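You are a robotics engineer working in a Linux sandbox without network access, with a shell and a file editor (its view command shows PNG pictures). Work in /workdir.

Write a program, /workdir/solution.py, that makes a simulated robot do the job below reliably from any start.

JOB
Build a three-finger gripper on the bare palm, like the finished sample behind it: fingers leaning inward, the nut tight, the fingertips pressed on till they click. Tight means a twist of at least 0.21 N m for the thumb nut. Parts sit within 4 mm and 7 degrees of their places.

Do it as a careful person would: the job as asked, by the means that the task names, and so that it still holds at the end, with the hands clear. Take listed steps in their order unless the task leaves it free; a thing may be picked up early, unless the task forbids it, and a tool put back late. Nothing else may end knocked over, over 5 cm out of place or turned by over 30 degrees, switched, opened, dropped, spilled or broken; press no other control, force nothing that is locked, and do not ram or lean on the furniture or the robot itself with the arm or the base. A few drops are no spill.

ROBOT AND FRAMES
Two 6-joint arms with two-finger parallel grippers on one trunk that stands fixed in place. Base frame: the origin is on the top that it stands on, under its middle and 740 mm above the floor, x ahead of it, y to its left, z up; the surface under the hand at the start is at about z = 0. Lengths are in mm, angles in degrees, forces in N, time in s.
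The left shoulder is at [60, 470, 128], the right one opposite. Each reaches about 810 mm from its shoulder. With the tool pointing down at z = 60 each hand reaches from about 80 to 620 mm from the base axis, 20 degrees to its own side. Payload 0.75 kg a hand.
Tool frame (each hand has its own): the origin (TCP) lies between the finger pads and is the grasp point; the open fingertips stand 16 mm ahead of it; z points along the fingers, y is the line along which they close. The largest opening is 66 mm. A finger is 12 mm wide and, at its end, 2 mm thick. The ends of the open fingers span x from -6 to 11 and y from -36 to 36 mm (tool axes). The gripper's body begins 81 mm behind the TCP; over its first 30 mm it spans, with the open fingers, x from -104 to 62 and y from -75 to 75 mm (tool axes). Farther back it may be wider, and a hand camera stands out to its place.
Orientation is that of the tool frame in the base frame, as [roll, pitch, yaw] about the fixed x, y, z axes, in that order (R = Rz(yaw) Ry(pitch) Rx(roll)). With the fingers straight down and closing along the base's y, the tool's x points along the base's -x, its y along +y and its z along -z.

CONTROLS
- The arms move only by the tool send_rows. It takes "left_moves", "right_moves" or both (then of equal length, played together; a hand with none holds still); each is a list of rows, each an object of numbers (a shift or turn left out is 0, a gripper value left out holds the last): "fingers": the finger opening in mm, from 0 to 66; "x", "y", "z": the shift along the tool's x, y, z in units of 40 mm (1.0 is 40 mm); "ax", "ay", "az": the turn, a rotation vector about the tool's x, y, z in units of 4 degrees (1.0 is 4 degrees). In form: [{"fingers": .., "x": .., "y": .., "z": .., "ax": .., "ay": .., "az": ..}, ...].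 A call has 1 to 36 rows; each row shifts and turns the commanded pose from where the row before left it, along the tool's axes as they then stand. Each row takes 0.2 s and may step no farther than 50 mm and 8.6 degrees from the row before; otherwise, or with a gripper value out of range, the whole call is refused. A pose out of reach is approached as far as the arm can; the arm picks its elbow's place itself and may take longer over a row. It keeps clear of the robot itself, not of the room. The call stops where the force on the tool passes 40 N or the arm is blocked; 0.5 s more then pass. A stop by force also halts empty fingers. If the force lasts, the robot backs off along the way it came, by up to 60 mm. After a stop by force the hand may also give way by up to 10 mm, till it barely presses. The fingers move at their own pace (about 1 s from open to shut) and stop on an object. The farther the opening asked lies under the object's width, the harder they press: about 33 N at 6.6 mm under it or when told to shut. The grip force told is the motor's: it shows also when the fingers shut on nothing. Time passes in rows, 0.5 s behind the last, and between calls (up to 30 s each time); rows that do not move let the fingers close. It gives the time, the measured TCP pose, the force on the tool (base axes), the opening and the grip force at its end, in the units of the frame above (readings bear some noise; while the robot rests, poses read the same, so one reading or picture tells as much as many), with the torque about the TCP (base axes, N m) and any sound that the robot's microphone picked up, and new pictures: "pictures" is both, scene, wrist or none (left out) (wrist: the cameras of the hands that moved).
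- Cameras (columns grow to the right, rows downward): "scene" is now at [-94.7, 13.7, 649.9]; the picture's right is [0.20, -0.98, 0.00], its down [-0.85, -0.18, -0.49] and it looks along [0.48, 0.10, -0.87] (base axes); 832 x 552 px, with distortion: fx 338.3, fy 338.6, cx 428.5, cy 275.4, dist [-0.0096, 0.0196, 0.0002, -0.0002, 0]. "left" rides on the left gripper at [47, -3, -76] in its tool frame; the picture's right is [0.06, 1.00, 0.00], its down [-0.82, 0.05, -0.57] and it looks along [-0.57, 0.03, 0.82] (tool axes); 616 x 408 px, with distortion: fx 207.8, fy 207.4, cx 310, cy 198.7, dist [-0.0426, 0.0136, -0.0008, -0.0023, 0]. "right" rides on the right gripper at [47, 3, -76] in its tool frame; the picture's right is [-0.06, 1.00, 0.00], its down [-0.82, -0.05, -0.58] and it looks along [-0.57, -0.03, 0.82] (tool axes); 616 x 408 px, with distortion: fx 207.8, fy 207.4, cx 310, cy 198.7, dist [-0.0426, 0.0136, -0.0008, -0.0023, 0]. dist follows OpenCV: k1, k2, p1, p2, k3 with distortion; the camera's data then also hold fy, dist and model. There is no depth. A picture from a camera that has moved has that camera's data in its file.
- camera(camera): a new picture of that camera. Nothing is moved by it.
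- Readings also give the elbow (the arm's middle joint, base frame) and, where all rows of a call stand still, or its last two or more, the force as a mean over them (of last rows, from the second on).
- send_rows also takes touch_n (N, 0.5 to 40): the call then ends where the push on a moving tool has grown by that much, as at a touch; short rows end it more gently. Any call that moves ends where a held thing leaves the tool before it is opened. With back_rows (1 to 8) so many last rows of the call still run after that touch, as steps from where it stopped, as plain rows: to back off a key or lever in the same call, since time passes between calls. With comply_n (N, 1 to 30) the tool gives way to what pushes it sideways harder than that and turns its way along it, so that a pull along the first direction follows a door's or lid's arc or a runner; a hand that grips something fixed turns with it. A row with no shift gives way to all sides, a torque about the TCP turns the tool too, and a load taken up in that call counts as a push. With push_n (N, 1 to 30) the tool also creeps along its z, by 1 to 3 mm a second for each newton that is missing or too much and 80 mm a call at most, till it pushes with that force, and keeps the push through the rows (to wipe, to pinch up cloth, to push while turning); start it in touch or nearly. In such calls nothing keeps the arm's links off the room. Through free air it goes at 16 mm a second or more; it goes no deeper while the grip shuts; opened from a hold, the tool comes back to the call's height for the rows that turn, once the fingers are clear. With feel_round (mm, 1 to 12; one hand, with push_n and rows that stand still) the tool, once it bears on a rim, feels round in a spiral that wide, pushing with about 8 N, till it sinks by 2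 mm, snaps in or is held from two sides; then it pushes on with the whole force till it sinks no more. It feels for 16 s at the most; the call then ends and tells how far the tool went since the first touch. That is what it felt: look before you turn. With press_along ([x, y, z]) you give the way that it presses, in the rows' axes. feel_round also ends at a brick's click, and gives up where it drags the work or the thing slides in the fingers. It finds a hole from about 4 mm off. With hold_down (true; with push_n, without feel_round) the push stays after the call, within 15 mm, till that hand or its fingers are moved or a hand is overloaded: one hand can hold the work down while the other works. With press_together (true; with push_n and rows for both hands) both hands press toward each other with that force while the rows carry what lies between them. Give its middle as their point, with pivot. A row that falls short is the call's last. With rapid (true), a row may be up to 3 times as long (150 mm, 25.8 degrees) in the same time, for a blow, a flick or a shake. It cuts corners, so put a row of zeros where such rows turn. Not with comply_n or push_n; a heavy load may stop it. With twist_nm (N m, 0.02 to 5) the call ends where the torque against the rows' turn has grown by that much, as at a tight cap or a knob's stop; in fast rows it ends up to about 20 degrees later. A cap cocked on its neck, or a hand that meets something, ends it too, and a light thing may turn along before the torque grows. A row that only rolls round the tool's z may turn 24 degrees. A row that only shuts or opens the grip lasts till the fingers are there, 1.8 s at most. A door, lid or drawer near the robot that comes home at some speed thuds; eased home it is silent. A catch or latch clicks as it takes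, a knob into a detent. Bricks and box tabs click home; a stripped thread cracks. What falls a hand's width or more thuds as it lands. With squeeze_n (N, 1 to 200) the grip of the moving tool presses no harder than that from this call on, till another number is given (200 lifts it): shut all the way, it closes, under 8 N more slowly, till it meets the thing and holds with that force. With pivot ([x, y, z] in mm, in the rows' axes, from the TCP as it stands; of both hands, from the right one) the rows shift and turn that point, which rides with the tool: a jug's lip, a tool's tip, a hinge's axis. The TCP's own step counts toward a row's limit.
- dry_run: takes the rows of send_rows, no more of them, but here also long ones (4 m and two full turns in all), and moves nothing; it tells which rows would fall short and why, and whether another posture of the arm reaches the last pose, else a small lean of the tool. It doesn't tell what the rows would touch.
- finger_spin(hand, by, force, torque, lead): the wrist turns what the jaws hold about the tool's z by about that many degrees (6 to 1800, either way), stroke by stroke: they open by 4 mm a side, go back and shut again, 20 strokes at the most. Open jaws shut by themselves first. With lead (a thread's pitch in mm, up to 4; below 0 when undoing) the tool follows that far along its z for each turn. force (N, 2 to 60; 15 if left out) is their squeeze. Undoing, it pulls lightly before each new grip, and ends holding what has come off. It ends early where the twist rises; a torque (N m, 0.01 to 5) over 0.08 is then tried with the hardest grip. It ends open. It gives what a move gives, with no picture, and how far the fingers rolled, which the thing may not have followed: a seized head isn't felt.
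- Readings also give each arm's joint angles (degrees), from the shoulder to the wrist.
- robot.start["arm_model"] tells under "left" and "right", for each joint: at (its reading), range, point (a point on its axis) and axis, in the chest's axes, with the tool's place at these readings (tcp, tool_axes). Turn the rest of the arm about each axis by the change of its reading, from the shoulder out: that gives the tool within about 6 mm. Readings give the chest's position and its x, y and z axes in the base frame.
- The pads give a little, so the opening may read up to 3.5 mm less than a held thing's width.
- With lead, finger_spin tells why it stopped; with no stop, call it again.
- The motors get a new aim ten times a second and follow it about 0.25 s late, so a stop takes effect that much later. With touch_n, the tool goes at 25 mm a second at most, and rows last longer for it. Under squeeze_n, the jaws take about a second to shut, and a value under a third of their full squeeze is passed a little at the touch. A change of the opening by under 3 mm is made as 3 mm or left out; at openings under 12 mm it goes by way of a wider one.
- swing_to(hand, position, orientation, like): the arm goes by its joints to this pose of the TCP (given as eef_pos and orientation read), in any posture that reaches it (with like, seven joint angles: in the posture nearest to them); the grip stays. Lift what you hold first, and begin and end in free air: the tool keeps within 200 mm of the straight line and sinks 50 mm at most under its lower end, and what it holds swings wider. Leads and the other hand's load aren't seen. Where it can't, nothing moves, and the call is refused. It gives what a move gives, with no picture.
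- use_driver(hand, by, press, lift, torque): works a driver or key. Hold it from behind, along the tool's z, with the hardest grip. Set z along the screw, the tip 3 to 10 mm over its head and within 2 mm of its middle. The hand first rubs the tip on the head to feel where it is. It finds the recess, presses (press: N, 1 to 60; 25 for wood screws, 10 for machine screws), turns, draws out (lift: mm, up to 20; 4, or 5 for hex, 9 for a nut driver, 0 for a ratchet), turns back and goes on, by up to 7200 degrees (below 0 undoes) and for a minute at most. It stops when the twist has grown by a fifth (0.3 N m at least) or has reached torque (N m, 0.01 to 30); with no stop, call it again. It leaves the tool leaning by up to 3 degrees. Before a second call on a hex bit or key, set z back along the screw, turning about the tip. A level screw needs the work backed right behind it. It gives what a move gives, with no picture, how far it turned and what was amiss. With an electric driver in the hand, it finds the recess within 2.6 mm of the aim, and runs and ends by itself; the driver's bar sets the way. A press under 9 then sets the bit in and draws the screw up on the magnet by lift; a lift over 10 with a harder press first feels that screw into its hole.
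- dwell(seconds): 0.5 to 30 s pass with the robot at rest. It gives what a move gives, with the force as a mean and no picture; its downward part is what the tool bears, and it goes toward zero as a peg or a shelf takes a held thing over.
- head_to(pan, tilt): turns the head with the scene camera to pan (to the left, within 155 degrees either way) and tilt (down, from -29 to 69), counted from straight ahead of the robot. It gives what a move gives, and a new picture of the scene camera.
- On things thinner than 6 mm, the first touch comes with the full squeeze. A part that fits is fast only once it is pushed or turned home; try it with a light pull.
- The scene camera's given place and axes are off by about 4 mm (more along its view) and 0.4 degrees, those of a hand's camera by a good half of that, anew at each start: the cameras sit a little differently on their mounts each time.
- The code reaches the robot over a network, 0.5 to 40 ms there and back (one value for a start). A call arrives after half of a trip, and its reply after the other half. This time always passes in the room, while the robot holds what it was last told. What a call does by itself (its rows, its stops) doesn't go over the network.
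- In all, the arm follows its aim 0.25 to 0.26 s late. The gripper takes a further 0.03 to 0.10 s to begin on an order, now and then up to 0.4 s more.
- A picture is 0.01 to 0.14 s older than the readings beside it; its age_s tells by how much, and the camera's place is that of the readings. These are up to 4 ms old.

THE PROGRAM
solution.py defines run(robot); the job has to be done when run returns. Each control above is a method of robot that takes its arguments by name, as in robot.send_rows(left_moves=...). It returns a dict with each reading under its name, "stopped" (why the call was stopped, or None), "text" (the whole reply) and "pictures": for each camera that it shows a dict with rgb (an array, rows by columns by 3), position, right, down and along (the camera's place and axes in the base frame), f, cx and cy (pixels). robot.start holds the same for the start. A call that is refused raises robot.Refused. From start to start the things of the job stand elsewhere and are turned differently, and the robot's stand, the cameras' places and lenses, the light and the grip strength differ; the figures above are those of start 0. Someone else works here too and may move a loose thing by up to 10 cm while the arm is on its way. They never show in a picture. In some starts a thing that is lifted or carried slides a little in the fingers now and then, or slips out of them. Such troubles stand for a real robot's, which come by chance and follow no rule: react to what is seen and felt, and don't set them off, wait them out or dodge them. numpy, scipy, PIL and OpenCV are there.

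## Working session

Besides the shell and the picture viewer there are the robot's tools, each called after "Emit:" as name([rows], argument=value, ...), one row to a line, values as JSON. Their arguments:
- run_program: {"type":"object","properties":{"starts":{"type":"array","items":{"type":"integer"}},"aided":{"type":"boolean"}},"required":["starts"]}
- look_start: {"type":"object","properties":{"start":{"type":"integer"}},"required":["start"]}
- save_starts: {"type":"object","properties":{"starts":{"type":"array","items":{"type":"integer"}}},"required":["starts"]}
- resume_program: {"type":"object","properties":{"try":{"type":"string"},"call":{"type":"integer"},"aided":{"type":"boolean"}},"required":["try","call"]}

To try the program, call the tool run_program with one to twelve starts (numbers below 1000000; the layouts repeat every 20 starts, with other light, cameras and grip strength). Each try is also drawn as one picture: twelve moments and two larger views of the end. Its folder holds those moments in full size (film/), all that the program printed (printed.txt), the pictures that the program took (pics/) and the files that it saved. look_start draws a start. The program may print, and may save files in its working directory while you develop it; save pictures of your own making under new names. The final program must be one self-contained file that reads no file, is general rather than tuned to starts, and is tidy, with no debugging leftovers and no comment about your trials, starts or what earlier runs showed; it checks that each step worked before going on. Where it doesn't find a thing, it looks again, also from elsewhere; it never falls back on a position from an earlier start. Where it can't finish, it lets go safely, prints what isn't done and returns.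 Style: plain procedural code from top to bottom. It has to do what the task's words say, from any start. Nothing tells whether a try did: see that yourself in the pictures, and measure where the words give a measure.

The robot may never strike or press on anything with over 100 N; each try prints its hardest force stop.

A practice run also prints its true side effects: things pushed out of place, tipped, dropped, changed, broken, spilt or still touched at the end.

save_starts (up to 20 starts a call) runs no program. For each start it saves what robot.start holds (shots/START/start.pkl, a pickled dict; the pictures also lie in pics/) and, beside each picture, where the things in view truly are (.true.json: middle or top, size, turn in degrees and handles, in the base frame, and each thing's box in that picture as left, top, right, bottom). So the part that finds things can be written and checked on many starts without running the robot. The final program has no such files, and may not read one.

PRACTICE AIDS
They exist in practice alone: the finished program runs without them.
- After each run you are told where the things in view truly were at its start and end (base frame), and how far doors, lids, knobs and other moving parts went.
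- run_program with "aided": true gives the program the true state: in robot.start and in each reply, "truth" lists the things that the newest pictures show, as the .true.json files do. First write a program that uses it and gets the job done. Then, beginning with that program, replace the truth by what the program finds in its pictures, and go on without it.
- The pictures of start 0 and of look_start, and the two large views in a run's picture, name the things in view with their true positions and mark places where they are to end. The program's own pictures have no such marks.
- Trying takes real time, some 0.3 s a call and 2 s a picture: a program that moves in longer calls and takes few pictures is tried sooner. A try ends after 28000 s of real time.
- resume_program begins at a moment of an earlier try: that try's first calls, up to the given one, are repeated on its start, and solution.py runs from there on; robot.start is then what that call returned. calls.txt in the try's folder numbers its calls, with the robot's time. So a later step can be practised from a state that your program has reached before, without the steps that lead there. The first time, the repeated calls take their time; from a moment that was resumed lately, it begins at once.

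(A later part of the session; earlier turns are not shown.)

```bash
cd /workdir && cat dev/x_trace.py dev/x_drop.py dev/show.sh; python3 dev/sum.py runs/036_start215 | cut -c1-170 | head -60
```

```text
# ================= development tracer (not part of the final program)
import pickle, time, os, sys
np.set_printoptions(suppress=True, precision=2, linewidth=220)
_T = Record(out=None, n=0, depth=0, cell=None, pics=0, last=None, truth=[], keys=0, t0=time.time())
def log(*a):
    if _T.out is None: _T.out = open("out.txt", "w")
    print("%3d" % _T.n + " " * _T.depth, *[round(float(x), 2) if isinstance(x, (float, np.floating)) else x for x in a], file=_T.out, flush=True)
class Spy:
    def __init__(self, robot): self._r = robot; self.start = robot.start; self.Refused = robot.Refused
    def __getattr__(self, name):
        f = getattr(self._r, name)
        def call(**k):
            _T.n += 1
            if _T.n > 1250 or time.time() - _T.t0 > 2500: log("WATCHDOG"); raise SystemExit("watchdog")
            r = f(**k); _T.last = r
            if r.get("pictures"): print(_T.n, file=open("picmap.txt", "a"))
            if r.get("pictures") and r.get("truth"): _T.truth = r["truth"]["things"] if isinstance(r["truth"], dict) else r["truth"]
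            if "heard" in r["text"] and not _T.keys: _T.keys = 1; log("keys", [(a, b) for a, b in r.items() if "heard" in a or "sound" in a])
            notes = [l for l in r["text"].split("\n") if l and not any(l.startswith(p) for p in ("left_", "right_", "clock", "chest", "head pan", "truth")) and "picture" not in l.lower()[:12]]
            notes = [l for l in notes if any(w in l.lower() for w in ("click", "thud", "crack", "sound", "heard", "stop", "slip", "left the", "felt", "roll", "twist", "short"))]
            notes = [l for l in notes if "stops so far" not in l]
            if notes: log("   >>", name, {a: b for a, b in k.items() if "moves" not in a}, " | ".join(notes)[:500])
            return r
        return call
_KIND = {'gripper palm': 'palm', 'clamp plate': 'plate', 'knuckle': 'knuckle', 'gripper finger': 'finger', 'thumb nut': 'nut', 'rubber fingertip': 'tip', 'finger holder': 'holder'}
_MID = {'palm': (0, 0, 48), 'plate': (0, 0, 11), 'knuckle': (-8, 0, 19), 'finger': (-3.5, 0, 49), 'nut': (0, 0, 7.5), 'tip': (0, 0, 13.5), 'holder': (0, 0, 12)}
def true_of(thing):
    m = place(thing.pose, _MID[thing.kind])
    c = [t for t in _T.truth if _KIND.get(t["name"]) == thing.kind]
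    return min(c, key=lambda t: norm(np.array(t["centre"]) - m)) if c else None
def err_of(thing):
    t = true_of(thing)
    return place(thing.pose, _MID[thing.kind]) - t["centre"] if t else np.full(3, np.nan)
def _snap(view, groups, others, name):
    U = [project(view, visible_edges(view, b, others)[:, :3]) for b in groups]
    A = np.vstack(U + [project(view, place(b[0][1], b[0][0].corners)) for b in groups])
    x0, y0 = np.clip(A.min(0) - 20, 0, view.size - 40).astype(int); x1, y1 = np.clip(A.max(0) + 20, 40, view.size).astype(int)
    x1, y1 = max(x1, x0 + 40), max(y1, y0 + 40)
    s = 480 / max(x1 - x0, y1 - y0)
    im = cv2.resize((255 * (view.rgb[y0:y1, x0:x1, ::-1] / 255.) ** 0.75).astype(np.uint8), None, fx=s, fy=s, interpolation=cv2.INTER_CUBIC)
    for u, col in zip(U, itertools.cycle([(0, 0, 255), (0, 255, 255)])):
        for p in u: cv2.circle(im, tuple(np.round(((p - [x0, y0] + 0.5) * s - 0.5) * 8).astype(int)), 7, col, -1, cv2.LINE_AA, 3)
    cv2.putText(im, "%d %s" % (_T.n, name), (4, 16), 0, 0.5, (255, 255, 255), 1)
    _T.pics += 1
    cv2.imwrite("f%03d_%03d_%s.jpg" % (_T.n, _T.pics, name), im)
def _wrap(name, after=None, before=None, quiet=False):
    f = globals()[name]
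    def g(*a, **k):
        pre = before(*a, **k) if before else None
        if not quiet: _T.depth += 1
        try:
            r = f(*a, **k)
        except Trouble as e:
            if not getattr(e, "seen", 0): log("TROUBLE in", name, ":", e); e.seen = 1
            raise
        finally:
            if not quiet: _T.depth -= 1
        if after: after(r, pre, *a, **k)
        return r
    globals()[name] = g
def _state(cell):
    arms = {s: {k: v for k, v in vars(a).items() if k not in ("robot", "held", "grasp")} for s, a in cell.arms.items()}
    idx = lambda t: next((i for i, o in enumerate(cell.things) if o is t), None)
    for s, a in cell.arms.items():
        arms[s]["held"] = idx(a.held); arms[s]["grasp"] = a.grasp
    return dict(n=_T.n, arms=arms, things=[(t.kind, t.pose, idx(t.on)) for t in cell.things], fast=[t.fast for t in cell.things], scene_error=cell.scene_error,
                extra={k: v for k, v in vars(cell).items() if k not in ("robot", "arms", "things", "palm", "scene_error")})
def checkpoint(cell): pickle.dump(_state(cell), open("state%03d.pkl" % _T.n, "wb"))
def restore(robot, st):
    cell = Record(robot=robot, scene_error=st["scene_error"], **st["extra"]); _T.n = st["n"]
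    cell.things = [make_thing(k, p) for k, p, _ in st["things"]]
    for t, (_, _, on) in zip(cell.things, st["things"]): t.on = None if on is None else cell.things[on]
    cell.arms = {s: Record(robot=robot, **a) for s, a in st["arms"].items()}
    for a in cell.arms.values(): a.held = None if a.held is None else cell.things[a.held]
    for t, f in zip(cell.things, st["fast"]): t.fast = f
    cell.palm = of_kind(cell, "palm")[0]; _T.cell = cell
    return cell
def _tr(r, pre, cell, view, thing, doubt, reach, yaws=(0,)):
    if view.size[0] > 700 and r.share > 0.5: return
    log("track", thing.kind, "share %.2f amt %.0f cover %.2f" % (r.share, r.amount, r.cover), np.r_[(r.pose - thing.pose)[:3, 3], to_step(r.change)[3:]])
    g = with_load(cell, thing); _snap(view, [moved(bodies_of(g), r.change)], all_but(cell, g), thing.kind)
_wrap("track", _tr, quiet=True)
def _sg(r, pre, arm, view):
    v = Record(**{**vars(view), "hand": view.hand[:2]}); b = [(arm.held.shape, arm.held.pose)]
    f = fit_edges(v, b, [], arm.held.pose, [1e-3] * 6, reaches=(1.5,))
    log("grip", "share %.2f amt %.0f" % (f.share, f.amount), "change", to_step(arm.grip @ inv(pre))[[0, 2, 4]], "vs plan", to_step(arm.grip @ arm.grasp.pose), "open", arm.opening); _snap(v, [b], [], "grip")
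_wrap("see_grip", _sg, lambda arm, view: arm.grip, quiet=True)
def _sb(r, pre, cell, carry, *a):
    if _T.truth:
        R = tool_pose(carry.arm)[:3, :3].T
        log("relerr", carry.seat.kind, R @ (err_of(carry.arm.held) - err_of(carry.seat.host)), "host", R @ err_of(carry.seat.host))
_wrap("see_both", _sb, quiet=True)
_wrap("see_nut", lambda r, pre, cell, arm, nut: log("nut height", r, "palm", cell.palm.pose[:2, 3], heading(cell.palm.pose[:2, 0]), true_of(nut) and true_of(nut)["centre"]), quiet=True)
_wrap("roll", lambda r, pre, arm, d: log("roll", round(d), "twist", "%.3f" % arm.twist, "q6", arm.q[5], "open", arm.opening, "F", arm.force, "off", (tool_pose(arm) - over_stud(_T.cell, arm, 0))[:3, 3]), quiet=True)
_wrap("calibrate_mount", lambda r, pre, arm, view: log("mount", *r), quiet=True)
_wrap("make_cell", lambda r, pre, robot: setattr(_T, "cell", r), quiet=True)
_wrap("stroke", lambda r, pre, cell, arm, h, tw: log("STROKE", h, "TIGHT" if is_tight(tw) else ""))
def _nd(r, pre, arm, goal, point): sys._getframe(2).f_code.co_name == "lower" or log("nudge", pre, "->", miss_of(arm, goal, point), "F", arm.force)
_wrap("nudge", _nd, lambda arm, goal, point: miss_of(arm, goal, point)[:3], quiet=True)
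_wrap("solve_biases", lambda r, pre, cell, *a: log("misfit", r, np.r_[cell.arms["left"].bias, cell.arms["right"].bias]), quiet=True)
def _pl(r, pre, cell, things, seats):
    if r.cost == np.inf: return log("TROUBLE in plan : nothing")
    log("plan", r.thing.kind, r.side, "pitch", r.grasp.pitch, "w", r.grasp.width, "cost", r.cost, "from", r.start[:3, 3], "to", r.end[:3, 3], "seat" if r.seat else "RELAY", "tilt %.0f>%.0f" % (angle_between(r.start[:3, 2], UP), angle_between(r.end[:3, 2], UP)), "%.1fs" % (time.process_time() - pre), "real %.0fs" % (time.time() - _T.t0))
_wrap("plan", _pl, lambda cell, *a: (checkpoint(cell), time.process_time())[1])
def _sv(r, pre, cell): log("survey", "; ".join("%s%s %.0f %.0f %.0f/%.0f" % (t.kind, "*" if t.on else "", *t.pose[:2, 3], heading(t.pose[:2, 0]), angle_between(t.pose[:3, 2], UP)) for t in cell.things[3:]))
_wrap("survey", _sv)
def _fs(r, pre, cell, view, thing, seat):
    log("seatfit", thing.kind, "share %.2f cover %.2f" % (r.share, r.cover), r.off, r.sits); _snap(view, [[(thing.shape, r.pose)]], all_but(cell, [thing]), "seat")
_wrap("fit_seat", _fs, quiet=True)
def _cs(r, pre, cell, arm, thing, seat): log("SEATED", thing.kind, true_of(thing) and (true_of(thing)["centre"], true_of(thing)["tilt"]))
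_wrap("check_seated", _cs)
_wrap("lower", lambda r, pre, carry, h: log("lower", round(h, 1), "at", offset_from_seat(carry), "rot", miss_of(carry.arm, over_seat(carry, 0), np.zeros(3))[3:], "F", carry.arm.force), quiet=True)
for _n in ("pick", "mount", "put_down", "calibrate", "line_up", "let_go", "tighten", "press_home", "back_off", "inspect", "look_around", "examine", "shove"):
    if _n in globals(): _wrap(_n, before=(lambda n: lambda *a, **k: log(n))(_n))
_wrap("travel", quiet=True)
def _fl(r, pre, cell, arm, thing):
    v = _T.view; f = fit_edges(v, bodies_of([thing]), all_but(cell, [thing]), thing.pose, [1e-3] * 6, reaches=(1.5,))
    log("first", thing.kind, "share %.2f" % f.share, middle_of(thing).round(), "tilt %.0f" % angle_between(thing.pose[:3, 2], UP))
    if not thing.on and thing.pose[2, 2] < 0.95 or pre[2, 2] < 0.95: _snap(v, [bodies_of([thing])], all_but(cell, [thing]), "first")
_wrap("first_look", _fl, lambda cell, arm, thing: thing.pose, quiet=True)
_wrap("wrist_view", lambda r, pre, *a, **k: setattr(_T, "view", r), quiet=True)
_wrap("approach", lambda r, pre, *a: r or log("TROUBLE in approach : replan"))
_SENDS = []
def _sd(r, pre, arm, aims, **o):
    _SENDS.append(dict(n=_T.n, side=arm.side, q0=pre[0], a0=pre[1], aims=[joints(arm, a) for a in aims], q1=arm.q, F=arm.force, held=arm.held and arm.held.kind, o=o))
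_wrap("send", _sd, lambda arm, aims, **o: (arm.q, joints(arm, arm.aim)), quiet=True)
_run = run
def run(robot):
    try: _run(Spy(robot))
    finally: pickle.dump(_SENDS, open("sends.pkl", "wb")); log("END real %.0fs" % (time.time() - _T.t0), "clock", _T.last and _T.last.get("clock"))
def _tt(cell, seat): return [(t["name"][-6:], t["centre"], t["tilt"]) for t in _T.truth if t["centre"][2] > 100 and norm(np.array(t["centre"][:2]) - seat_pose(seat)[:2, 3]) < 25]
_wrap("leave_tip", lambda r, pre, cell, carry, push: log("LEFT TIP fast", carry.thing.fast, "push", push, "click", carry.arm.clicked, _tt(cell, carry.seat)))
_wrap("push_tip", lambda r, pre, carry, rim: log("pushed", *r, "rim", rim), quiet=True)
_wrap("seize", lambda r, pre, arm, thing, grasp: thing.kind == "tip" and log("seized", arm.side, "pitch", grasp.pitch, "y", tool_pose(arm)[:3, 1], "was", thing.squeezed, "open", arm.opening), quiet=True)


# ================= development only: lets parts fall on purpose to try the recovery
_D = Record(rng=None, count=0, kinds=[])
_move_joints = move_joints
def move_joints(arm, goals, pace=30.0):
    caller = sys._getframe(1).f_code.co_name
    if _D.rng is None:
        _D.rng = np.random.default_rng(int(abs(arm.robot.start["pictures"]["scene"]["position"][0]) * 1000) + int(arm.robot.start["pictures"]["scene"]["rgb"].sum()) % 1000)
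    if caller == "travel" and arm.held and _D.count < 4 and arm.held.kind not in _D.kinds and _D.rng.random() < DROP_P[arm.held.kind]:
        _D.count += 1; _D.kinds.append(arm.held.kind)
        way = [arm.q + arm.bias] + list(goals)
        length = np.r_[0, np.cumsum([norm(place(links(arm, b)[2], (0, 0, 0)) - place(links(arm, a)[2], (0, 0, 0))) for a, b in zip(way, way[1:])])]
        at = _D.rng.random() * length[-1]; i = np.searchsorted(length, at) - 1
        _move_joints(arm, way[1:i + 1] + [way[i] + (way[i + 1] - way[i]) * (at - length[i]) / (length[i + 1] - length[i])], pace)
        log("TROUBLE in TEST : drop", arm.held.kind, tool_pose(arm)[:3, 3].round())
        set_jaws(arm, arm.grasp.width + 10); set_jaws(arm, 0)
        e = Trouble("test drop of the " + arm.held.kind); e.seen = 1
        raise e
    return _move_joints(arm, goals, pace)
DROP_P = dict(knuckle=0.25, plate=0.3, nut=0.5, finger=0.4, tip=0.5)
#!/bin/bash
# show.sh run from to
awk -v a=$2 -v b=$3 '$1>=a && $1<=b' /workdir/runs/${1/_/_start}/out.txt | grep -v "stops so far.*N$" | grep -Ev "${4:-nudge|track palm}" | sed -E 's/survey stand[^;]*; sample[^;]*;/survey/; s/ +/ /g; s/\[ /[/g' | cut -c1-${5:-200}
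== runs/036_start215
; 29 knuckle l p0  !!32 approach : replan; 32 knuckle l p0  | | 10/1.1(14N) | OK; 90 knuckle r p-15  !!103 TEST : drop knuckle [152. 97. 82.] [110 inspect] [119 look_arou
; 119 knuckle r p-15  | OK; 146 knuckle l p-15  | | | | 12/1.6(13N) | 12/1.5(13N) 12/2.5(13N) | 12/2.4(14N) !!253 mount : the knuckle does not go in [258 inspect] [267 lo
; 267 knuckle l p-15  | | | 12/1.2(14N) | | | !!361 mount : the knuckle does not go in [373 inspect] [382 look_around]; 382 knuckle r p0  | | | | | | 12(14N) 12(14N) !!47
; 486 knuckle r p0  | | 10/1.4(12N) | | | 12/2.1(12N) | 11(12N) !!563 mount : the knuckle does not go in [579 inspect] [588 look_around]; 588 knuckle r p0  | 12(13N) 12(1
; 691 knuckle r p0  | 11/0.9(12N) | | 11/1.9(13N) | 11/1.3(12N) | 10/2.2(14N) 10/2.2(13N) 10/2.0(12N) | !!767 mount : the knuckle does not go in [782 inspect] [791 look_a
; 791 knuckle r p0  | | | 13/1.0(12N) 13(12N) | 11/0.9(14N) | | !!883 mount : the knuckle does not go in [888 inspect] [897 look_around]; 897 knuckle r p0  | | | | | 11/1
; 997 knuckle r p0  | | 12(14N) 11(14N) 11(14N) | | | | 12(12N) !!1083 mount : the knuckle does not go in [1088 inspect] [1097 look_around]; 1097 knuckle r p0  | | | | | 
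; 1192 knuckle r p0  | 12(13N) 11/1.1(14N) | | 12(13N) |
1251   WATCHDOG
1251 END real 1287s clock 1556.8
```

```bash
cd /workdir && dev/show.sh 036_215 100 200 "nudge|track palm|lower" 220 | head -70; ls runs/036_start215 | grep -E "^f(1[2-9][0-9]|2[0-9][0-9])" | tr '\n' ' '
```

```text
102 grip share 0.81 amt 90 change [0.57 -2.68 -0.17] vs plan [1.58 0.1 -0.5 0.27 -0.23 0.01] open 23.3
102 mount
103 TROUBLE in TEST : drop knuckle [152. 97. 82.]
105 back_off
110 survey palm 297 -30 8/0; plate 63 100 0/0; knuckle 266 402 -54/0; knuckle* 267 8 128/0; nut 283 204 0/0; holder 384 -247 130/0; finger* 417 -290 -52/0; finger* 383 -247 -52/0; finger* 349 -204 -52/0; tip 124 -77 -0/0
110 inspect
118 seatfit knuckle share 0.98 cover 0.87 [-0.12 -0.23 0.08 -0.09 0.09 0.05] True
118 seatfit knuckle share 0.96 cover 0.91 [-0.1 0.08 -0.24 -0.12 -0.12 -0.14] True
118 seatfit knuckle share 0.97 cover 0.83 [-0.1 -0.2 0.38 -0.48 -0.06 -0.21] True
119 look_around
119 plan knuckle right pitch -15 w 24.2 cost 1.89 from [151.95 93.47 -0.22] to [344.88 -24.07 46.25] seat tilt 0>0 1.1s real 200s
122 track knuckle share 0.88 amt 105 cover 0.87 [-1.09 0.79 0.08 -0.39 0.51 0.68]
122 first knuckle share 0.90 [143. 96. 19.] tilt 1
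122 pick
124 track knuckle share 0.74 amt 90 cover 0.87 [-0.16 -0.16 0.52 -0.56 0.2 -0.35]
132 grip share 0.86 amt 97 change [1.5 -2.04 -0.93] vs plan [1.6 0.07 -1.28 0.04 -1.84 0.01] open 23.3
132 mount
133 line_up
134 grip share 0.86 amt 96 change [-0.22 -0.1 0.77] vs plan [1.36 0.06 -1.4 0.14 -1.07 0.15] open 23.3
139 grip share 0.88 amt 96 change [0.03 -0. 0.04] vs plan [1.39 0.1 -1.41 0.14 -1.03 0.3 ] open 23.3
143 let_go
146 seatfit knuckle share 0.90 cover 0.81 [0.2 -0.14 0.44 -0.97 0.08 0.78] True
146 SEATED knuckle None
146 plan knuckle left pitch -15 w 24.0 cost 3.97 from [266.42 402.25 -0.27] to [277.16 -75.14 46.51] seat tilt 0>0 0.5s real 233s
150 track knuckle share 0.62 amt 81 cover 0.49 [-0.63 -2.51 -0.07 -0.24 0.96 -2.73]
150 first knuckle share 0.61 [262. 407. 19.] tilt 1
150 pick
152 track knuckle share 0.58 amt 68 cover 0.52 [0.37 0.12 0.07 0.58 -0.37 1.58]
160 grip share 0.60 amt 65 change [-0.89 -0.57 0.27] vs plan [-2.2 -0.29 -2.83 -1. 0.92 0.46] open 23.1
160 mount
161 line_up
163 grip share 0.64 amt 70 change [0.01 -0.11 -0.02] vs plan [-2.19 -0.29 -2.93 -0.99 0.9 -0.36] open 23.1
168 grip share 0.66 amt 72 change [0.22 -0.22 0.71] vs plan [-2. -0.31 -3.12 -1.2 1.61 -0.01] open 23.1
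178 line_up
180 grip share 0.70 amt 76 change [-0.32 0.33 -0.82] vs plan [-2.27 -0.3 -2.82 -1.39 0.79 -0.17] open 23.1
183 grip share 0.70 amt 77 change [-0.14 0.24 0.01] vs plan [-2.41 -0.28 -2.58 -1.26 0.79 0.03] open 23.1
191 line_up
193 grip share 0.70 amt 77 change [-0.05 0.03 -0.19] vs plan [-2.45 -0.3 -2.56 -1.06 0.59 0.39] open 23.1
197 grip share 0.70 amt 75 change [0.05 0.03 0.04] vs plan [-2.4 -0.33 -2.53 -0.92 0.63 0.76] open 23.1
f1205_399_grip.jpg f1207_400_grip.jpg f1207_401_palm.jpg f1212_402_grip.jpg f1212_403_palm.jpg f1219_404_grip.jpg f1219_405_palm.jpg f1224_406_grip.jpg f1224_407_palm.jpg f122_038_knuckle.jpg f1233_408_grip.jpg f1233_409_palm.jpg f1238_410_grip.jpg f1238_411_palm.jpg f1245_412_grip.jpg f1245_413_palm.jpg f124_039_knuckle.jpg f1250_414_grip.jpg f1250_415_palm.jpg f132_040_grip.jpg f134_041_grip.jpg f134_042_palm.jpg f139_043_grip.jpg f139_044_palm.jpg f146_045_palm.jpg f146_046_seat.jpg f150_047_knuckle.jpg f152_048_knuckle.jpg f160_049_grip.jpg f163_050_grip.jpg f163_051_palm.jpg f168_052_grip.jpg f168_053_palm.jpg f180_054_grip.jpg f180_055_palm.jpg f183_056_grip.jpg f183_057_palm.jpg f193_058_grip.jpg f193_059_palm.jpg f197_060_grip.jpg f197_061_palm.jpg f208_062_grip.jpg f208_063_palm.jpg f212_064_grip.jpg f212_065_palm.jpg f223_066_grip.jpg f223_067_palm.jpg f227_068_grip.jpg f227_069_palm.jpg f239_070_grip.jpg f239_071_palm.jpg f243_072_grip.jpg f243_073_palm.jpg f261_074_palm.jpg f263_075_palm.jpg f266_076_palm.jpg f266_077_seat.jpg f266_078_seat.jpg f266_079_seat.jpg f266_080_seat.jpg f266_081_seat.jpg f266_082_seat.jpg f270_083_grip.jpg f270_084_palm.jpg f274_085_grip.jpg f274_086_palm.jpg f286_087_grip.jpg f286_088_palm.jpg f290_089_grip.jpg f290_090_palm.jpg 
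```

```bash
cd /workdir && cat src/d_vision* src/e_search*
```

```text
# ---------------------------------------------------------------- pictures

MAT_COLOUR = np.array([72, 100, 77], np.float32)


def ramp(values, zero, one):
    return np.clip((values - zero) / (one - zero), 0, 1)


def make_view(picture, pose, hand=()):
    """A picture, its camera's pose, the bodies of the hand in front of it, and maps of its colours and edges."""
    rgb = picture["rgb"].astype(np.float32)
    smooth = cv2.GaussianBlur(rgb, (0, 0), 0.8)
    few = smooth[::4, ::4].reshape(-1, 3)
    few = few[(few[:, 1] > 1.17 * few[:, 0]) & (few[:, 1] > 1.08 * few[:, 2]) & (few[:, 1] > 35)]
    mat = np.median(few, axis=0) if len(few) > 200 else MAT_COLOUR
    r, g, b = cv2.split(smooth * (MAT_COLOUR / mat))
    blue, warm = ramp((b - g) / (g + 15), 0.12, 0.3), ramp((r - b) / (r + 15), 0.25, 0.45)
    red = ramp((r - g) / (r + 5), 0.26, 0.4)
    green = ramp((2 * g - r - b) / (2 * g + 10), 0.09, 0.18) * (1 - blue) * (1 - warm)
    grey = 1 - np.minimum(1, green + blue + warm)
    colours = dict(green=green, blue=blue, orange=warm * red, brass=warm * (1 - red), grey=grey,
                   black=grey * ramp(g, 90, 70), white=grey * ramp(g, 75, 100), laden=grey * ramp(g, 130, 100) + warm * red,
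                   wood=ramp((r - b) / (r + 15), 0.15, 0.25) * (1 - red))
    gx, gy = cv2.Sobel(smooth, -1, 1, 0, scale=1 / 8), cv2.Sobel(smooth, -1, 0, 1, scale=1 / 8)
    xx, yy, xy = (gx * gx).sum(2), (gy * gy).sum(2), (gx * gy).sum(2)
    grain = float(np.sqrt(np.median((xx + yy)[::4, ::4])))
    floor = xx + yy + (2 + 1.5 * grain) ** 2
    ways = cv2.GaussianBlur(np.dstack([(xx - yy) / floor, 2 * xy / floor]), (0, 0), 0.8)
    return Record(rgb=rgb, pose=pose, back=inv(pose), hand=list(hand), colours=colours, ways=ways, grain=grain, earlier=[],
                  size=np.array(rgb.shape[1::-1]), focal=np.array([picture["f"], picture["fy"]]),
                  centre=np.array([picture["cx"], picture["cy"]]), dist=np.array(picture["dist"], float))


def project(view, points):
    local = place(view.back, points)
    x, y = (local[..., :2] / np.maximum(local[..., 2:], 5)).T
    k1, k2, p1, p2, _ = view.dist
    r = np.minimum(x * x + y * y, 3)
    gain = 1 + r * (k1 + r * k2) + np.clip(2 * (p1 * y + p2 * x), -0.02, 0.02)
    bent = [x * gain + p2 * r, y * gain + p1 * r]
    return np.array(bent).T * view.focal + view.centre


def at_height(view, pixel, z):
    """The point at height z that shows in that pixel."""
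    lens = np.array([[view.focal[0], 0, view.centre[0]], [0, view.focal[1], view.centre[1]], [0, 0, 1]])
    ray = view.pose[:3, :3] @ np.append(cv2.undistortPoints(np.array([[pixel]], float), lens, view.dist), 1)
    return view.pose[:3, 3] + ray * (z - view.pose[2, 3]) / min(ray[2], -0.01)


def silhouette(view, bodies, grow=0):
    """A mask of where these bodies, each a shape and its pose, would show."""
    mask = np.zeros(view.size[::-1], np.uint8)
    for shape, pose in bodies:
        for solid in shape.solids:
            corners = place(pose, solid)
            depth = place(view.back, corners)[:, 2] - 8
            if depth.max() > 0:
                if depth.min() < 0:
                    front, behind = corners[depth > 0], corners[depth <= 0]
                    share = depth[depth > 0, None] / (depth[depth > 0, None] - depth[depth <= 0])
                    cuts = front[:, None] + share[..., None] * (behind - front[:, None])
                    corners = np.vstack([front, *cuts])
                hull = cv2.convexHull(np.round(project(view, corners) * 16).astype(np.int32))
                cv2.fillConvexPoly(mask, hull, 255, cv2.LINE_AA, 4)
    mask = (mask > 215).astype(np.uint8)
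    return cv2.dilate(mask, np.ones((2 * grow + 1,) * 2, np.uint8)) if grow else mask


def hidden(points, eye, shape, pose, swell):
    """Which points the shape, swollen by that much, hides from the eye."""
    points, eye = place(inv(pose), points), place(inv(pose), eye)
    covered = np.zeros(len(points), bool)
    rays, to_middle = points - eye, shape.middle - eye
    near = norm(np.cross(rays, to_middle), axis=1) < (shape.radius + swell) * norm(rays, axis=1)
    for faces in shape.planes if near.any() else ():
        a, b = points[near] @ faces[:, :3].T + faces[:, 3] - swell, faces[:, :3] @ eye + faces[:, 3] - swell
        t = a / np.where(a == b, 1e-9, a - b)
        enters, leaves = np.where((a > 0) & (b <= 0), t, 0).max(1), np.where((a <= 0) & (b > 0), t, 1).min(1)
        covered[near] |= (enters < leaves) & ~((a > 0) & (b > 0)).any(1)
    return covered


def visible_edges(view, bodies, others):
    """The edge samples of these bodies that the camera can see."""
    eye, edges = view.pose[:3, 3], []
    for shape, pose in bodies:
        own_eye = place(inv(pose), eye)
        local = [shape.edges] + [mark[(own_eye - mark[:, :3]) @ normal > 0.24 * norm(own_eye - mark[:, :3], axis=1)]
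                                 for normal, mark in shape.marks]
        for radius, z0, z1, x in shape.rounds:
            towards = own_eye[:2] - [x, 0]
            spread = np.degrees(np.arccos(min(1, radius / norm(towards))))
            for side in (-spread, spread):
                local.append(place_edges(shift(x) @ turn("z", heading(towards) + side),
                                         line((radius, 0, z0), (radius, 0, z1), 1.5)))
        for radius, z, rounding in shape.domes:
            rim, spokes = ring(radius, z, 40), ring(1, 0, 40)[:, :3]
            outward, upward = ((own_eye - rim[:, :3]) * spokes).sum(1), own_eye[2] - z
            slope = np.arctan2(abs(outward), abs(upward))[:, None]
            rim[:, :3] += rounding * (spokes * (np.cos(slope) - 1) + UP * (np.sin(slope) - 1))
            local.append(rim[outward * upward < 0])
        edges.append(place_edges(pose, np.vstack(local)))
    edges = np.vstack(edges)
    pixels = project(view, edges[:, :3])
    edges = edges[((pixels > 4) & (pixels < view.size - 5)).all(1) & (place(view.back, edges[:, :3])[:, 2] > 15)]
    for group, swell in ((bodies, -0.25), (others, 0.4), (view.hand, 0.7)):
        for shape, pose in group:
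            edges = edges[~hidden(edges[:, :3], eye, shape, pose, swell)]
    return edges


def edge_pixels(view, edges):
    """Pixel, normal and weight of each edge sample."""
    pixels = project(view, edges[:, :3])
    along = (project(view, edges[:, :3] + 0.01 * edges[:, 3:]) - pixels) * 100
    length = norm(along, axis=1) + 1e-9
    return pixels, along[:, ::-1] * [-1, 1] / length[:, None], np.minimum(length / 3, 1)


def nearest_steps(view, pixels, normals, reach):
    """How far along each normal the likeliest step in colour lies, and how clear it is (0 to 1)."""
    offsets = np.arange(-reach - 1, reach + 1.01, 0.25)
    profile = 0
    for aside in (-1, 0, 1):
        spots = (pixels + aside * normals[:, ::-1] * [1, -1])[:, None] + offsets[:, None] * normals[:, None]
        profile = profile + cv2.remap(view.rgb, spots.astype(np.float32), None, cv2.INTER_CUBIC, None, cv2.BORDER_REPLICATE)
    steps, offsets = norm(profile[:, 6:] - profile[:, :-6], axis=2) / 3, offsets[3:-3]
    peaks = np.pad((steps[:, 1:-1] > steps[:, :-2]) & (steps[:, 1:-1] >= steps[:, 2:]), ((0, 0), (1, 1)))
    merit = peaks * np.minimum(steps, 40) * np.exp(-(offsets / reach) ** 2)
    best = np.clip(merit.argmax(1), 1, len(offsets) - 2)
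    before, top, after = (steps[np.arange(len(best)), best + i] for i in (-1, 0, 1))
    fine = np.clip(0.5 * (before - after) / (before - 2 * top + after - 1e-9), -1, 1)
    return offsets[best] + 0.25 * fine, ramp(top, 3 + 1.5 * view.grain, 8 + 3 * view.grain) * (merit.max(1) > 0)


def pixel_rates(view, points, frame):
    """How the points' pixels move with each of the six small steps in the frame."""
    pixels = project(view, points)
    slides = np.stack([(project(view, points + 0.01 * axis) - pixels) * 100 for axis in frame[:3, :3].T], -1)
    return np.dstack([slides, np.radians(np.cross(place(inv(frame), points)[:, None], slides))])


def moved(bodies, change):
    return [(shape, change @ pose) for shape, pose in bodies]


def fit_edges(view, bodies, others, frame, doubt, start=np.zeros(6), reaches=(3, 2, 1.5, 1.5)):
    """Moves the bodies as one till their edges lie on the picture's.

    The doubt says how far they may be off, as six steps in the frame. Returns the change of pose, and the share
    and the amount of visible edge that agrees.
    """
    step, share, amount = np.array(start, float), 0.0, 0.0
    prior = np.diag(1 / np.square(doubt))
    for reach in reaches:
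        change = frame @ from_step(step) @ inv(frame)
        edges = visible_edges(view, moved(bodies, change), others)
        if len(edges) < 8:
            return Record(change=change, share=0.0, amount=0.0)
        pixels, normals, weights = edge_pixels(view, edges)
        offsets, clear = nearest_steps(view, pixels, normals, reach)
        rates = np.einsum("ni,nij->nj", normals, pixel_rates(view, edges[:, :3], frame @ shift(*step[:3])))
        more = np.zeros(6)
        for width in (reach / 2, reach / 4, max(0.35, reach / 6)):
            trust = 2 * weights * clear / (1 + ((offsets - rates @ more) / width) ** 2)
            more = np.linalg.solve(rates.T @ (rates * trust[:, None]) + prior, rates.T @ (trust * offsets) - prior @ step)
        step += more
        amount = weights @ (clear * (abs(offsets - rates @ more) < 0.7))
        share = amount / weights.sum()
    return Record(change=frame @ from_step(step) @ inv(frame), share=share, amount=amount)


def evidence(view, colour, others):
    """For each pixel: whether it has the colour (1 to -1, 0 where something else explains it), and its edge's way."""
    has = 2 * view.colours[colour] - 1
    alike = [(shape, pose) for shape, pose in others if shape.colour == colour or colour in ("grey", "black", "white")]
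    has[silhouette(view, alike, 1) > 0] *= 0.0
    has[(silhouette(view, others) > 0) & (has < 0)] *= 0.5
    layers = np.dstack([has, view.ways])
    layers[silhouette(view, view.hand, 1) > 0] = 0
    return cv2.copyMakeBorder(layers, 64, 64, 64, 64, cv2.BORDER_CONSTANT)


def best_shift(view, layers, bodies, others, reach):
    """Slides the bodies' look over the picture. Returns the best shift and its scores for colour and edges."""
    mask = silhouette(view, bodies)
    x, y, width, height = cv2.boundingRect(cv2.dilate(mask, None))
    edges = visible_edges(view, bodies, others)
    if width < 4 or height < 4 or len(edges) < 8:
        return Record(shift=np.zeros(2), score=-1.0, area=0.0, length=0.0, colour=0.0, edge=0.0)
    pixels, normals, weights = edge_pixels(view, edges)
    look = np.zeros((height, width, 3), np.float32)
    look[..., 0] = mask[y:y + height, x:x + width]
    area, length = look[..., 0].sum(), weights.sum()
    columns, rows = np.clip(np.round(pixels).astype(int) - [x, y], 0, [width - 1, height - 1]).T
    way = np.c_[normals[:, 0] ** 2 - normals[:, 1] ** 2, 2 * normals[:, 0] * normals[:, 1]]
    np.add.at(look[..., 1:], (rows, columns), way * weights[:, None] * area / length)
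    patch = layers[y + 64 - reach:y + 64 + height + reach, x + 64 - reach:x + 64 + width + reach]
    _, _, _, (dx, dy) = cv2.minMaxLoc(cv2.matchTemplate(patch, look, cv2.TM_CCORR))
    sums = (patch[dy:dy + height, dx:dx + width] * look).sum((0, 1))
    return Record(shift=np.array([dx, dy]) - reach, area=area, length=length, colour=sums[0],
                  edge=sums[1:].sum() * length / area)


def span(view, pose, length):
    """How many pixels a length takes up at the place of that pose."""
    return length * view.focal[0] / max(40, place(view.back, pose[:3, 3])[2])


def best_fit(view, guesses, others, doubt, reach, axes=np.eye(4), keep=3):
    """Of several guesses, each a list of bodies, the one that best explains the picture once it is fitted.

    The doubt counts along the given axes, about the first body's middle; reach is in pixels.
    An upright guess is favoured, the more so the smaller it shows, and so is one that the earlier views bear out.
    """
    shape = guesses[0][0][0]
    layers = evidence(view, shape.colour, others)
    matches = [best_shift(view, layers, bodies, others, reach) for bodies in guesses]
    area, length = max(m.area for m in matches) + 1, max(m.length for m in matches) + 1

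    def merit(match, pose):
        upright = (pose[2, 2] > 0.9) * (0.25 if area < 800 else 0.12)
        return match.colour / area + (match.edge - 0.2 * match.length) / length + upright

    fits = []
    for match, bodies in sorted(zip(matches, guesses), key=lambda pair: -merit(pair[0], pair[1][0][1]))[:keep]:
        frame = axes.copy()
        frame[:3, 3] = place(bodies[0][1], shape.middle)
        seen = visible_edges(view, bodies, others)
        rates = pixel_rates(view, seen[:, :3].mean(0, keepdims=True) if len(seen) else frame[None, :3, 3], frame)[0]
        gain = rates.T * np.square(doubt)[:, None]
        fit = fit_edges(view, bodies, others, frame, doubt, gain @ np.linalg.solve(rates @ gain + np.eye(2), match.shift),
                        (5, 3, 2, 1.5, 1.5) if area > 5000 else (3, 2, 1.5, 1.5))
        fit.pose = fit.change @ bodies[0][1]
        match = best_shift(view, layers, moved(bodies, fit.change), others, 0)
        fit.merit = merit(match, fit.pose) + (fit.amount - 0.4 * match.length) / length
        fit.support = sum(best_fit(earlier, [moved(bodies, fit.change)], others, (2, 2, 2, 1.5, 1.5, 1.5),
                                   2 + int(min(10, span(earlier, fit.pose, 4)))).share for earlier in view.earlier)
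        fit.merit += fit.support
        fits.append(fit)
    fit = max(fits, key=lambda fit: fit.merit)
    inside = silhouette(view, [(shape, fit.pose)]) > 0
    around = (silhouette(view, [(shape, fit.pose)], 4) > 0) & (silhouette(view, [(shape, fit.pose)], 1) == 0)
    has = layers[64:-64, 64:-64, 0]
    fit.cover = np.maximum(has[inside], 0).sum() / (abs(has[inside]).sum() + 0.1 * inside.sum() + 1)
    fit.spill = np.maximum(has[around], 0).sum() / (around.sum() + 1)
    return fit


# ---------------------------------------------------------------- finding things

ORDER = ("knuckle", "plate", "nut", "finger", "tip")
WANTED = {"stand": 1, "palm": 1, "plate": 1, "knuckle": 3, "nut": 1, "holder": 1, "finger": 3, "tip": 3}
# Half the thickness of each kind's blob, and the share of its outline that its colour fills from afar.
GIRTH = {"stand": 35, "palm": 62, "plate": 26, "knuckle": 13, "nut": 13, "holder": 24, "finger": 10, "tip": 9}
FILL = {"stand": 0.35, "palm": 0.8, "plate": 0.85, "knuckle": 0.72, "nut": 0.72, "holder": 0.75, "finger": 0.7, "tip": 0.5}
SLOTS = [shift(x, 0, 6) for x in (-55, 0, 55)]
# The things on which a fallen part can come to rest, and the heights of their tops.
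TOPS = {"holder": 24.0, "palm": PALM_TOP}


def make_thing(kind, pose, on=None, views=()):
    """A thing in the cell: on the table or on the thing that carries it, and fast once screwed or pressed home.

    Its views are those that have shown it since it last moved; squeezed is the line along which a tip was last held.
    """
    return Record(kind=kind, shape=SHAPES[kind], pose=pose, on=on, views=list(views), fast=False, examined=False,
                  squeezed=UP)


def bodies_of(things):
    return [(thing.shape, thing.pose) for thing in things]


def without(things, some):
    return [thing for thing in things if not any(thing is other for other in some)]


def middle_of(thing):
    return place(thing.pose, thing.shape.middle)


def on_table(thing):
    """Whether the thing rests on the table alone, and neither leans nor lies on something."""
    rest = at_rest(thing.kind, thing.pose)
    return abs((middle_of(thing) - place(rest, thing.shape.middle))[2]) < 4 and angle_between(rest[:3, 2], thing.pose[:3, 2]) < 7


def has_fallen(thing):
    return not thing.on and not (thing.pose[2, 2] > 0.95 and on_table(thing))


def leanings(kind):
    """Ways in which a part may lean on something, with its lowest corner at the height 0."""
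    ways, tilts = (0, 90, 180) if kind == "knuckle" else (0,), (25, 45, 60, 78) if kind == "finger" else (22, 45)
    poses = [turn("y", tilt) @ turn("z", way) for way in ways for tilt in tilts]
    return [shift(z=-lowest([(SHAPES[kind], pose)])) @ pose for pose in poses]


def poses_behind(view, pixel, shape, rests, level):
    """The poses, in one of these rests at that level, in which the shape's middle shows in the pixel."""
    poses = []
    for rest in rests:
        middle = place(rest, shape.middle)
        spot = at_height(view, pixel, level + middle[2])
        yaws = np.arange(0, shape.period or 1, 10 if shape.radius > 60 else 20) if abs(rest[2, 2]) > 0.99 else range(0, 360, 20)
        poses += [shift(*spot) @ turn("z", yaw) @ shift(*-middle) @ rest for yaw in yaws]
    return poses


def seeds(view, kind, things, level=0.0):
    """Pixels in the middle of unexplained blobs on the mat that are about as thick as that kind, best first."""
    shape = SHAPES[kind]
    mat = cv2.morphologyEx((view.colours["green"] > 0.5).astype(np.uint8), cv2.MORPH_OPEN, np.ones((9, 9), np.uint8))
    if not mat.any():
        return []
    table = cv2.fillConvexPoly(np.zeros_like(mat), cv2.convexHull(cv2.findNonZero(mat)), 1)
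    blobs = (view.colours[shape.colour] > 0.5) * table * (1 - silhouette(view, bodies_of(things) + view.hand, 1))
    blobs = cv2.morphologyEx(blobs, cv2.MORPH_CLOSE, np.ones((3, 3), np.uint8))
    depth = cv2.GaussianBlur(cv2.distanceTransform(blobs, cv2.DIST_L2, 5), (0, 0), 1)
    _, labels, stats, _ = cv2.connectedComponentsWithStats(blobs)
    ranked = []
    for row, column in np.argwhere((depth > 1.2) & (depth == cv2.dilate(depth, np.ones((7, 7), np.uint8)))):
        pixel = np.array([column, row], float)
        spot = at_height(view, pixel, level + shape.middle[2])
        thickness = depth[row, column] / span(view, shift(*spot), GIRTH[kind])
        if 0.3 < thickness < 1.8 and norm(spot[:2]) < 800:
            expected = silhouette(view, [(shape, shift(*spot[:2], level))]).sum() + 1
            ranked.append((abs(np.log(thickness)) + abs(np.log(stats[labels[row, column], 4] / expected)), pixel))
    return [pixel for oddness, pixel in sorted(ranked, key=lambda pair: pair[0]) if oddness < 4]


def is_over(top, point, margin):
    return gap(bodies_of([top]), np.array([[*point[:2], TOPS[top.kind] - 1]])) < margin


def alike(kind, pose):
    """The poses in which the thing would look and lie the same."""
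    return [pose @ turn("z", yaw) for yaw in range(0, 360, SHAPES[kind].period or 15)]


def at_rest(kind, pose):
    """The nearest pose in which the thing rests on the table."""
    shape = SHAPES[kind]
    pose, rest = max(itertools.product(alike(kind, pose), shape.rests), key=lambda pair: pair[0][2, :3] @ pair[1][2, :3])
    return shift(*place(pose, shape.middle)[:2]) @ turn("z", heading((pose @ inv(rest))[:2, 0])) @ rest


def fit_alike(view, kind, pose, others, askew):
    """The best fit of this pose and of those that look like it."""
    shape = SHAPES[kind]
    poses = [pose @ change for change in LOOK_ALIKES.get(kind, [np.eye(4)])]
    guesses = [[(shape, pose if askew else at_rest(kind, pose))] for pose in poses]
    doubt = (6, 6, 5, 5, 5, 6) if askew else (6, 6, 0.3, 0.4, 0.4, 6)
    return best_fit(view, guesses, others, doubt, 2 + int(min(10, span(view, pose, 4))), keep=len(guesses))


def strangeness(view, body, things):
    """The share of the body's surroundings that is neither the mat nor a known thing."""
    around = silhouette(view, [body], 5) > silhouette(view, [body, *bodies_of(things), *view.hand], 1)
    return (1 - view.colours["green"][around]).sum() / (around.sum() + 20)


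def fit_blob(view, pixel, kind, things, top=None, askew=False):
    """The pose of a thing of that kind, on the table or the top, that best explains the blob at the pixel.

    One that is askew must be borne by something.
    """
    shape, others = SHAPES[kind], bodies_of(without(things, [top]))
    rests = (shape.rests if top or not askew else []) + (leanings(kind) if askew else [])
    poses = poses_behind(view, pixel, shape, rests, TOPS[top.kind] if top else 0)
    reach = min(60, 4 + int(span(view, poses[0], max(shape.radius / 2, shape.radius - GIRTH[kind]))))
    doubt = (15, 15, 8, 8, 8, 12) if askew else (15, 15, 0.5, 0.3, 0.3, 12)
    fit = best_fit(view, [[(shape, pose)] for pose in poses], others, doubt, reach, keep=8 if askew else 5)
    if kind in LOOK_ALIKES:
        fit = fit_alike(view, kind, fit.pose, others, askew)
    fit.belief = min(1, fit.cover / FILL[kind]) - fit.spill + fit.share - 0.15 * askew
    fit.belief -= max(0, strangeness(view, (shape, fit.pose), things) - 0.3) if kind in ORDER else 0
    borne = gap(bodies_of(things), place(fit.pose, shape.skin)) < 10 and lowest([(shape, fit.pose)]) > -10
    if gap(bodies_of(things), place(fit.pose, shape.middle)[None]) < 0 or askew and not borne:
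        fit.belief = 0
    return fit


def times_refuted(refuted, pose, shape):
    return sum(norm(place(pose, shape.middle) - spot) < 15 for spot in refuted)


def search(view, kind, things, count, tops=(), refuted=()):
    """The fits of up to that many things of a kind, on the table or on the tops, besides the things already known.

    A fit is believed less for each time that a near look has found nothing at its spot.
    """
    found, tried = [], np.zeros(view.size[::-1], np.uint8)
    pixels = seeds(view, kind, things)[:4 * count + 6]
    for top in tops:
        on_top = seeds(view, kind, without(things, [top]), TOPS[top.kind])
        pixels += [pixel for pixel in on_top if is_over(top, at_height(view, pixel, TOPS[top.kind]), 5)][:3]
    for pixel in pixels:
        if tried[int(pixel[1]), int(pixel[0])] or sum(fit.belief > 1.65 for fit in found) >= count:
            continue
        known = things + [make_thing(kind, fit.pose) for fit in found]
        behind = [top for top in tops if is_over(top, at_height(view, pixel, TOPS[top.kind] + 10), 35)]
        fits = [fit_blob(view, pixel, kind, known)] + [fit_blob(view, pixel, kind, known, top, True) for top in behind]
        if tops and gap(bodies_of(known), at_height(view, pixel, 20)[None]) < SHAPES[kind].radius:
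            fits.append(fit_blob(view, pixel, kind, known, None, True))
        for fit in fits:
            fit.belief -= 0.1 * times_refuted(refuted, fit.pose, SHAPES[kind]) ** 2
        most = 1 + max(fit.amount for fit in fits)
        fit = max(fits, key=lambda fit: fit.belief + (fit.belief > 0) * (fit.support + 0.4 * fit.amount / most))
        if fit.cover > (0.35 if tops else 0.6) * FILL[kind] and fit.spill < 0.4 and fit.belief > 1.2:
            found.append(fit)
            tried |= silhouette(view, [(SHAPES[kind], fit.pose)], 1)
    return sorted(found, key=lambda fit: -fit.belief)[:count]


def fingers_in(view, holder, things):
    """The fingers that stand in the holder's slots. Each must show also where no other finger could."""
    shape, others = SHAPES["finger"], bodies_of(things)
    rows = [[(shape, holder.pose @ slot @ turn("z", way)) for slot in SLOTS] for way in (0, 180)]
    fit = best_fit(view, rows, others, (2, 2, 1, 0.3, 0.3, 2), 3)
    row = moved(min(rows, key=lambda row: angle_between(row[0][1][:3, 0], fit.pose[:3, 0])), fit.change)
    found = []
    for number, body in enumerate(row):
        whole = silhouette(view, [body]) > silhouette(view, view.hand, 1)
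        own = whole > silhouette(view, row[:number] + row[number + 1:], 1)
        parts = [part for part in (whole, own, own > silhouette(view, bodies_of([holder]))) if part.sum() > 20]
        if parts and min(view.colours["orange"][part].mean() for part in parts) > 0.4:
            found.append(make_thing("finger", body[1], holder))
    return found
```

```bash
cd /workdir && H=300 python3 dev/pic.py 036_215:f150 036_215:f152 036_215:f160 036_215:f163:grip 036_215:f168:grip 036_215:f132; grep -n "survey" runs/036_start215/out.txt | head -3 | cut -c1-600; ls runs/036_start215/*.txt runs/036_start215/*.json 2>/dev/null
```

```text
2:  5 survey stand 574 173 -0/0; sample* 574 173 -0/0; palm 297 -31 7/0; plate 64 99 0/0; knuckle 242 310 128/0; knuckle 307 304 72/0; knuckle 154 94 -16/0; nut 285 204 0/0; holder 386 -247 130/0; finger* 419 -291 -52/0; finger* 385 -248 -52/0; finger* 351 -205 -52/0; tip 125 -78 -0/0; tip 184 -204 -0/0; tip 276 -175 0/0
106:110 survey stand 572 174 -0/0; sample* 572 174 -0/0; palm 297 -30 8/0; plate 63 100 0/0; knuckle 266 402 -54/0; knuckle* 267 8 128/0; nut 283 204 0/0; holder 384 -247 130/0; finger* 417 -290 -52/0; finger* 383 -247 -52/0; finger* 349 -204 -52/0; tip 124 -77 -0/0; tip 182 -203 -0/0; tip 275 -175 0/0; knuckle 152 93 -16/0
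246:258 survey stand 572 174 -0/0; sample* 572 174 -0/0; palm 296 -30 7/0; plate 63 100 0/0; knuckle 277 -77 -112/0; knuckle* 266 8 128/0; nut 283 204 0/0; holder 384 -247 130/0; finger* 417 -290 -52/0; finger* 383 -247 -52/0; finger* 349 -204 -52/0; tip 124 -77 -0/0; tip 182 -203 -0/0; tip 275 -175 0/0; knuckle* 344 -24 8/0
runs/036_start215/calls.txt
runs/036_start215/out.txt
runs/036_start215/picmap.txt
runs/036_start215/printed.txt
```

View /tmp/m.png

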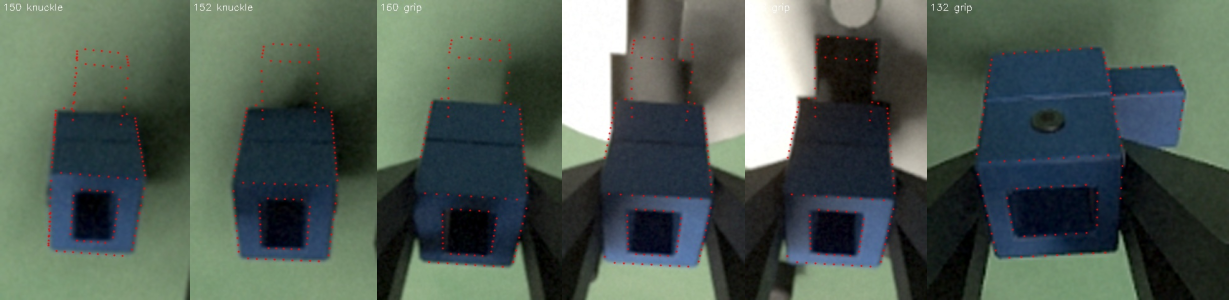

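```bash
cd /workdir && python3 dev/sum.py runs/036_start208 | cut -c1-400 | head -20; grep -n "TROUBLE" runs/036_start208/out.txt | cut -c1-120 | head -20
```

```text
== runs/036_start208
; 29 knuckle l p0  | OK; 57 knuckle l p0  | OK; 83 knuckle r p15  !!87 approach : replan; 87 knuckle r p0  !!99 TEST : drop knuckle [252. -30. 178.] <heard: thud> [106 inspect] [115 look_around] [115 examine]
; 118 knuckle r p45 RELAY 90>0 ; 139 knuckle l p0  | -0(12N) OK; 166 plate l p0  | 1(19N) OK; 195 nut l p0  !!207 TEST : drop nut [256. 55. 152.] [214 inspect] [223 look_around] [223 examine] !!226 plan : nothing [226 shove] !!226 shove : no grasp brings the nut to its place [231 inspect] [240 look_around] [240 examine]
; 243 nut l p135 RELAY 162>90  !!248 approach : replan !!248 plan : nothing [248 shove] !!248 shove : no grasp brings the nut to its place [254 inspect] [263 look_around] [263 examine]
; 266 nut l p15 15>0  | OK h-0.17 s h-3.85 s h-0.04 s s h-0.65 s s s h-0.16 s s s h0.49 s s h0.99 s s s h1.0 s s s h-0.24 s s s h-0.7 s h-0.62 s s s h-3.49 s h-3.26 s h-1.12 s h-3.08 !!745 tighten : the nut does not get tight [750 inspect] [759 look_around] h-3.37 ~0.16 s h-2.83 s h-0.05 s s s h-0.3 s s s h-3.69 s h0.12 s s h-1.38 s s h-3.52 ~0.13 s h0.6 s s s h-1.09 s h-0.27 s s s h-0.27 s h0.65 
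1251   WATCHDOG
1251 END real 1654s clock 1710.8
88: 87 TROUBLE in approach : replan
98: 99  TROUBLE in TEST : drop knuckle [252. -30. 178.]
193:207  TROUBLE in TEST : drop nut [256.  55. 152.]
216:226 TROUBLE in plan : nothing
218:226  TROUBLE in shove : no grasp brings the nut to its place
244:248 TROUBLE in approach : replan
245:248 TROUBLE in plan : nothing
247:248  TROUBLE in shove : no grasp brings the nut to its place
621:745  TROUBLE in tighten : the nut does not get tight
960:1207  TROUBLE in tighten : the nut does not get tight
```

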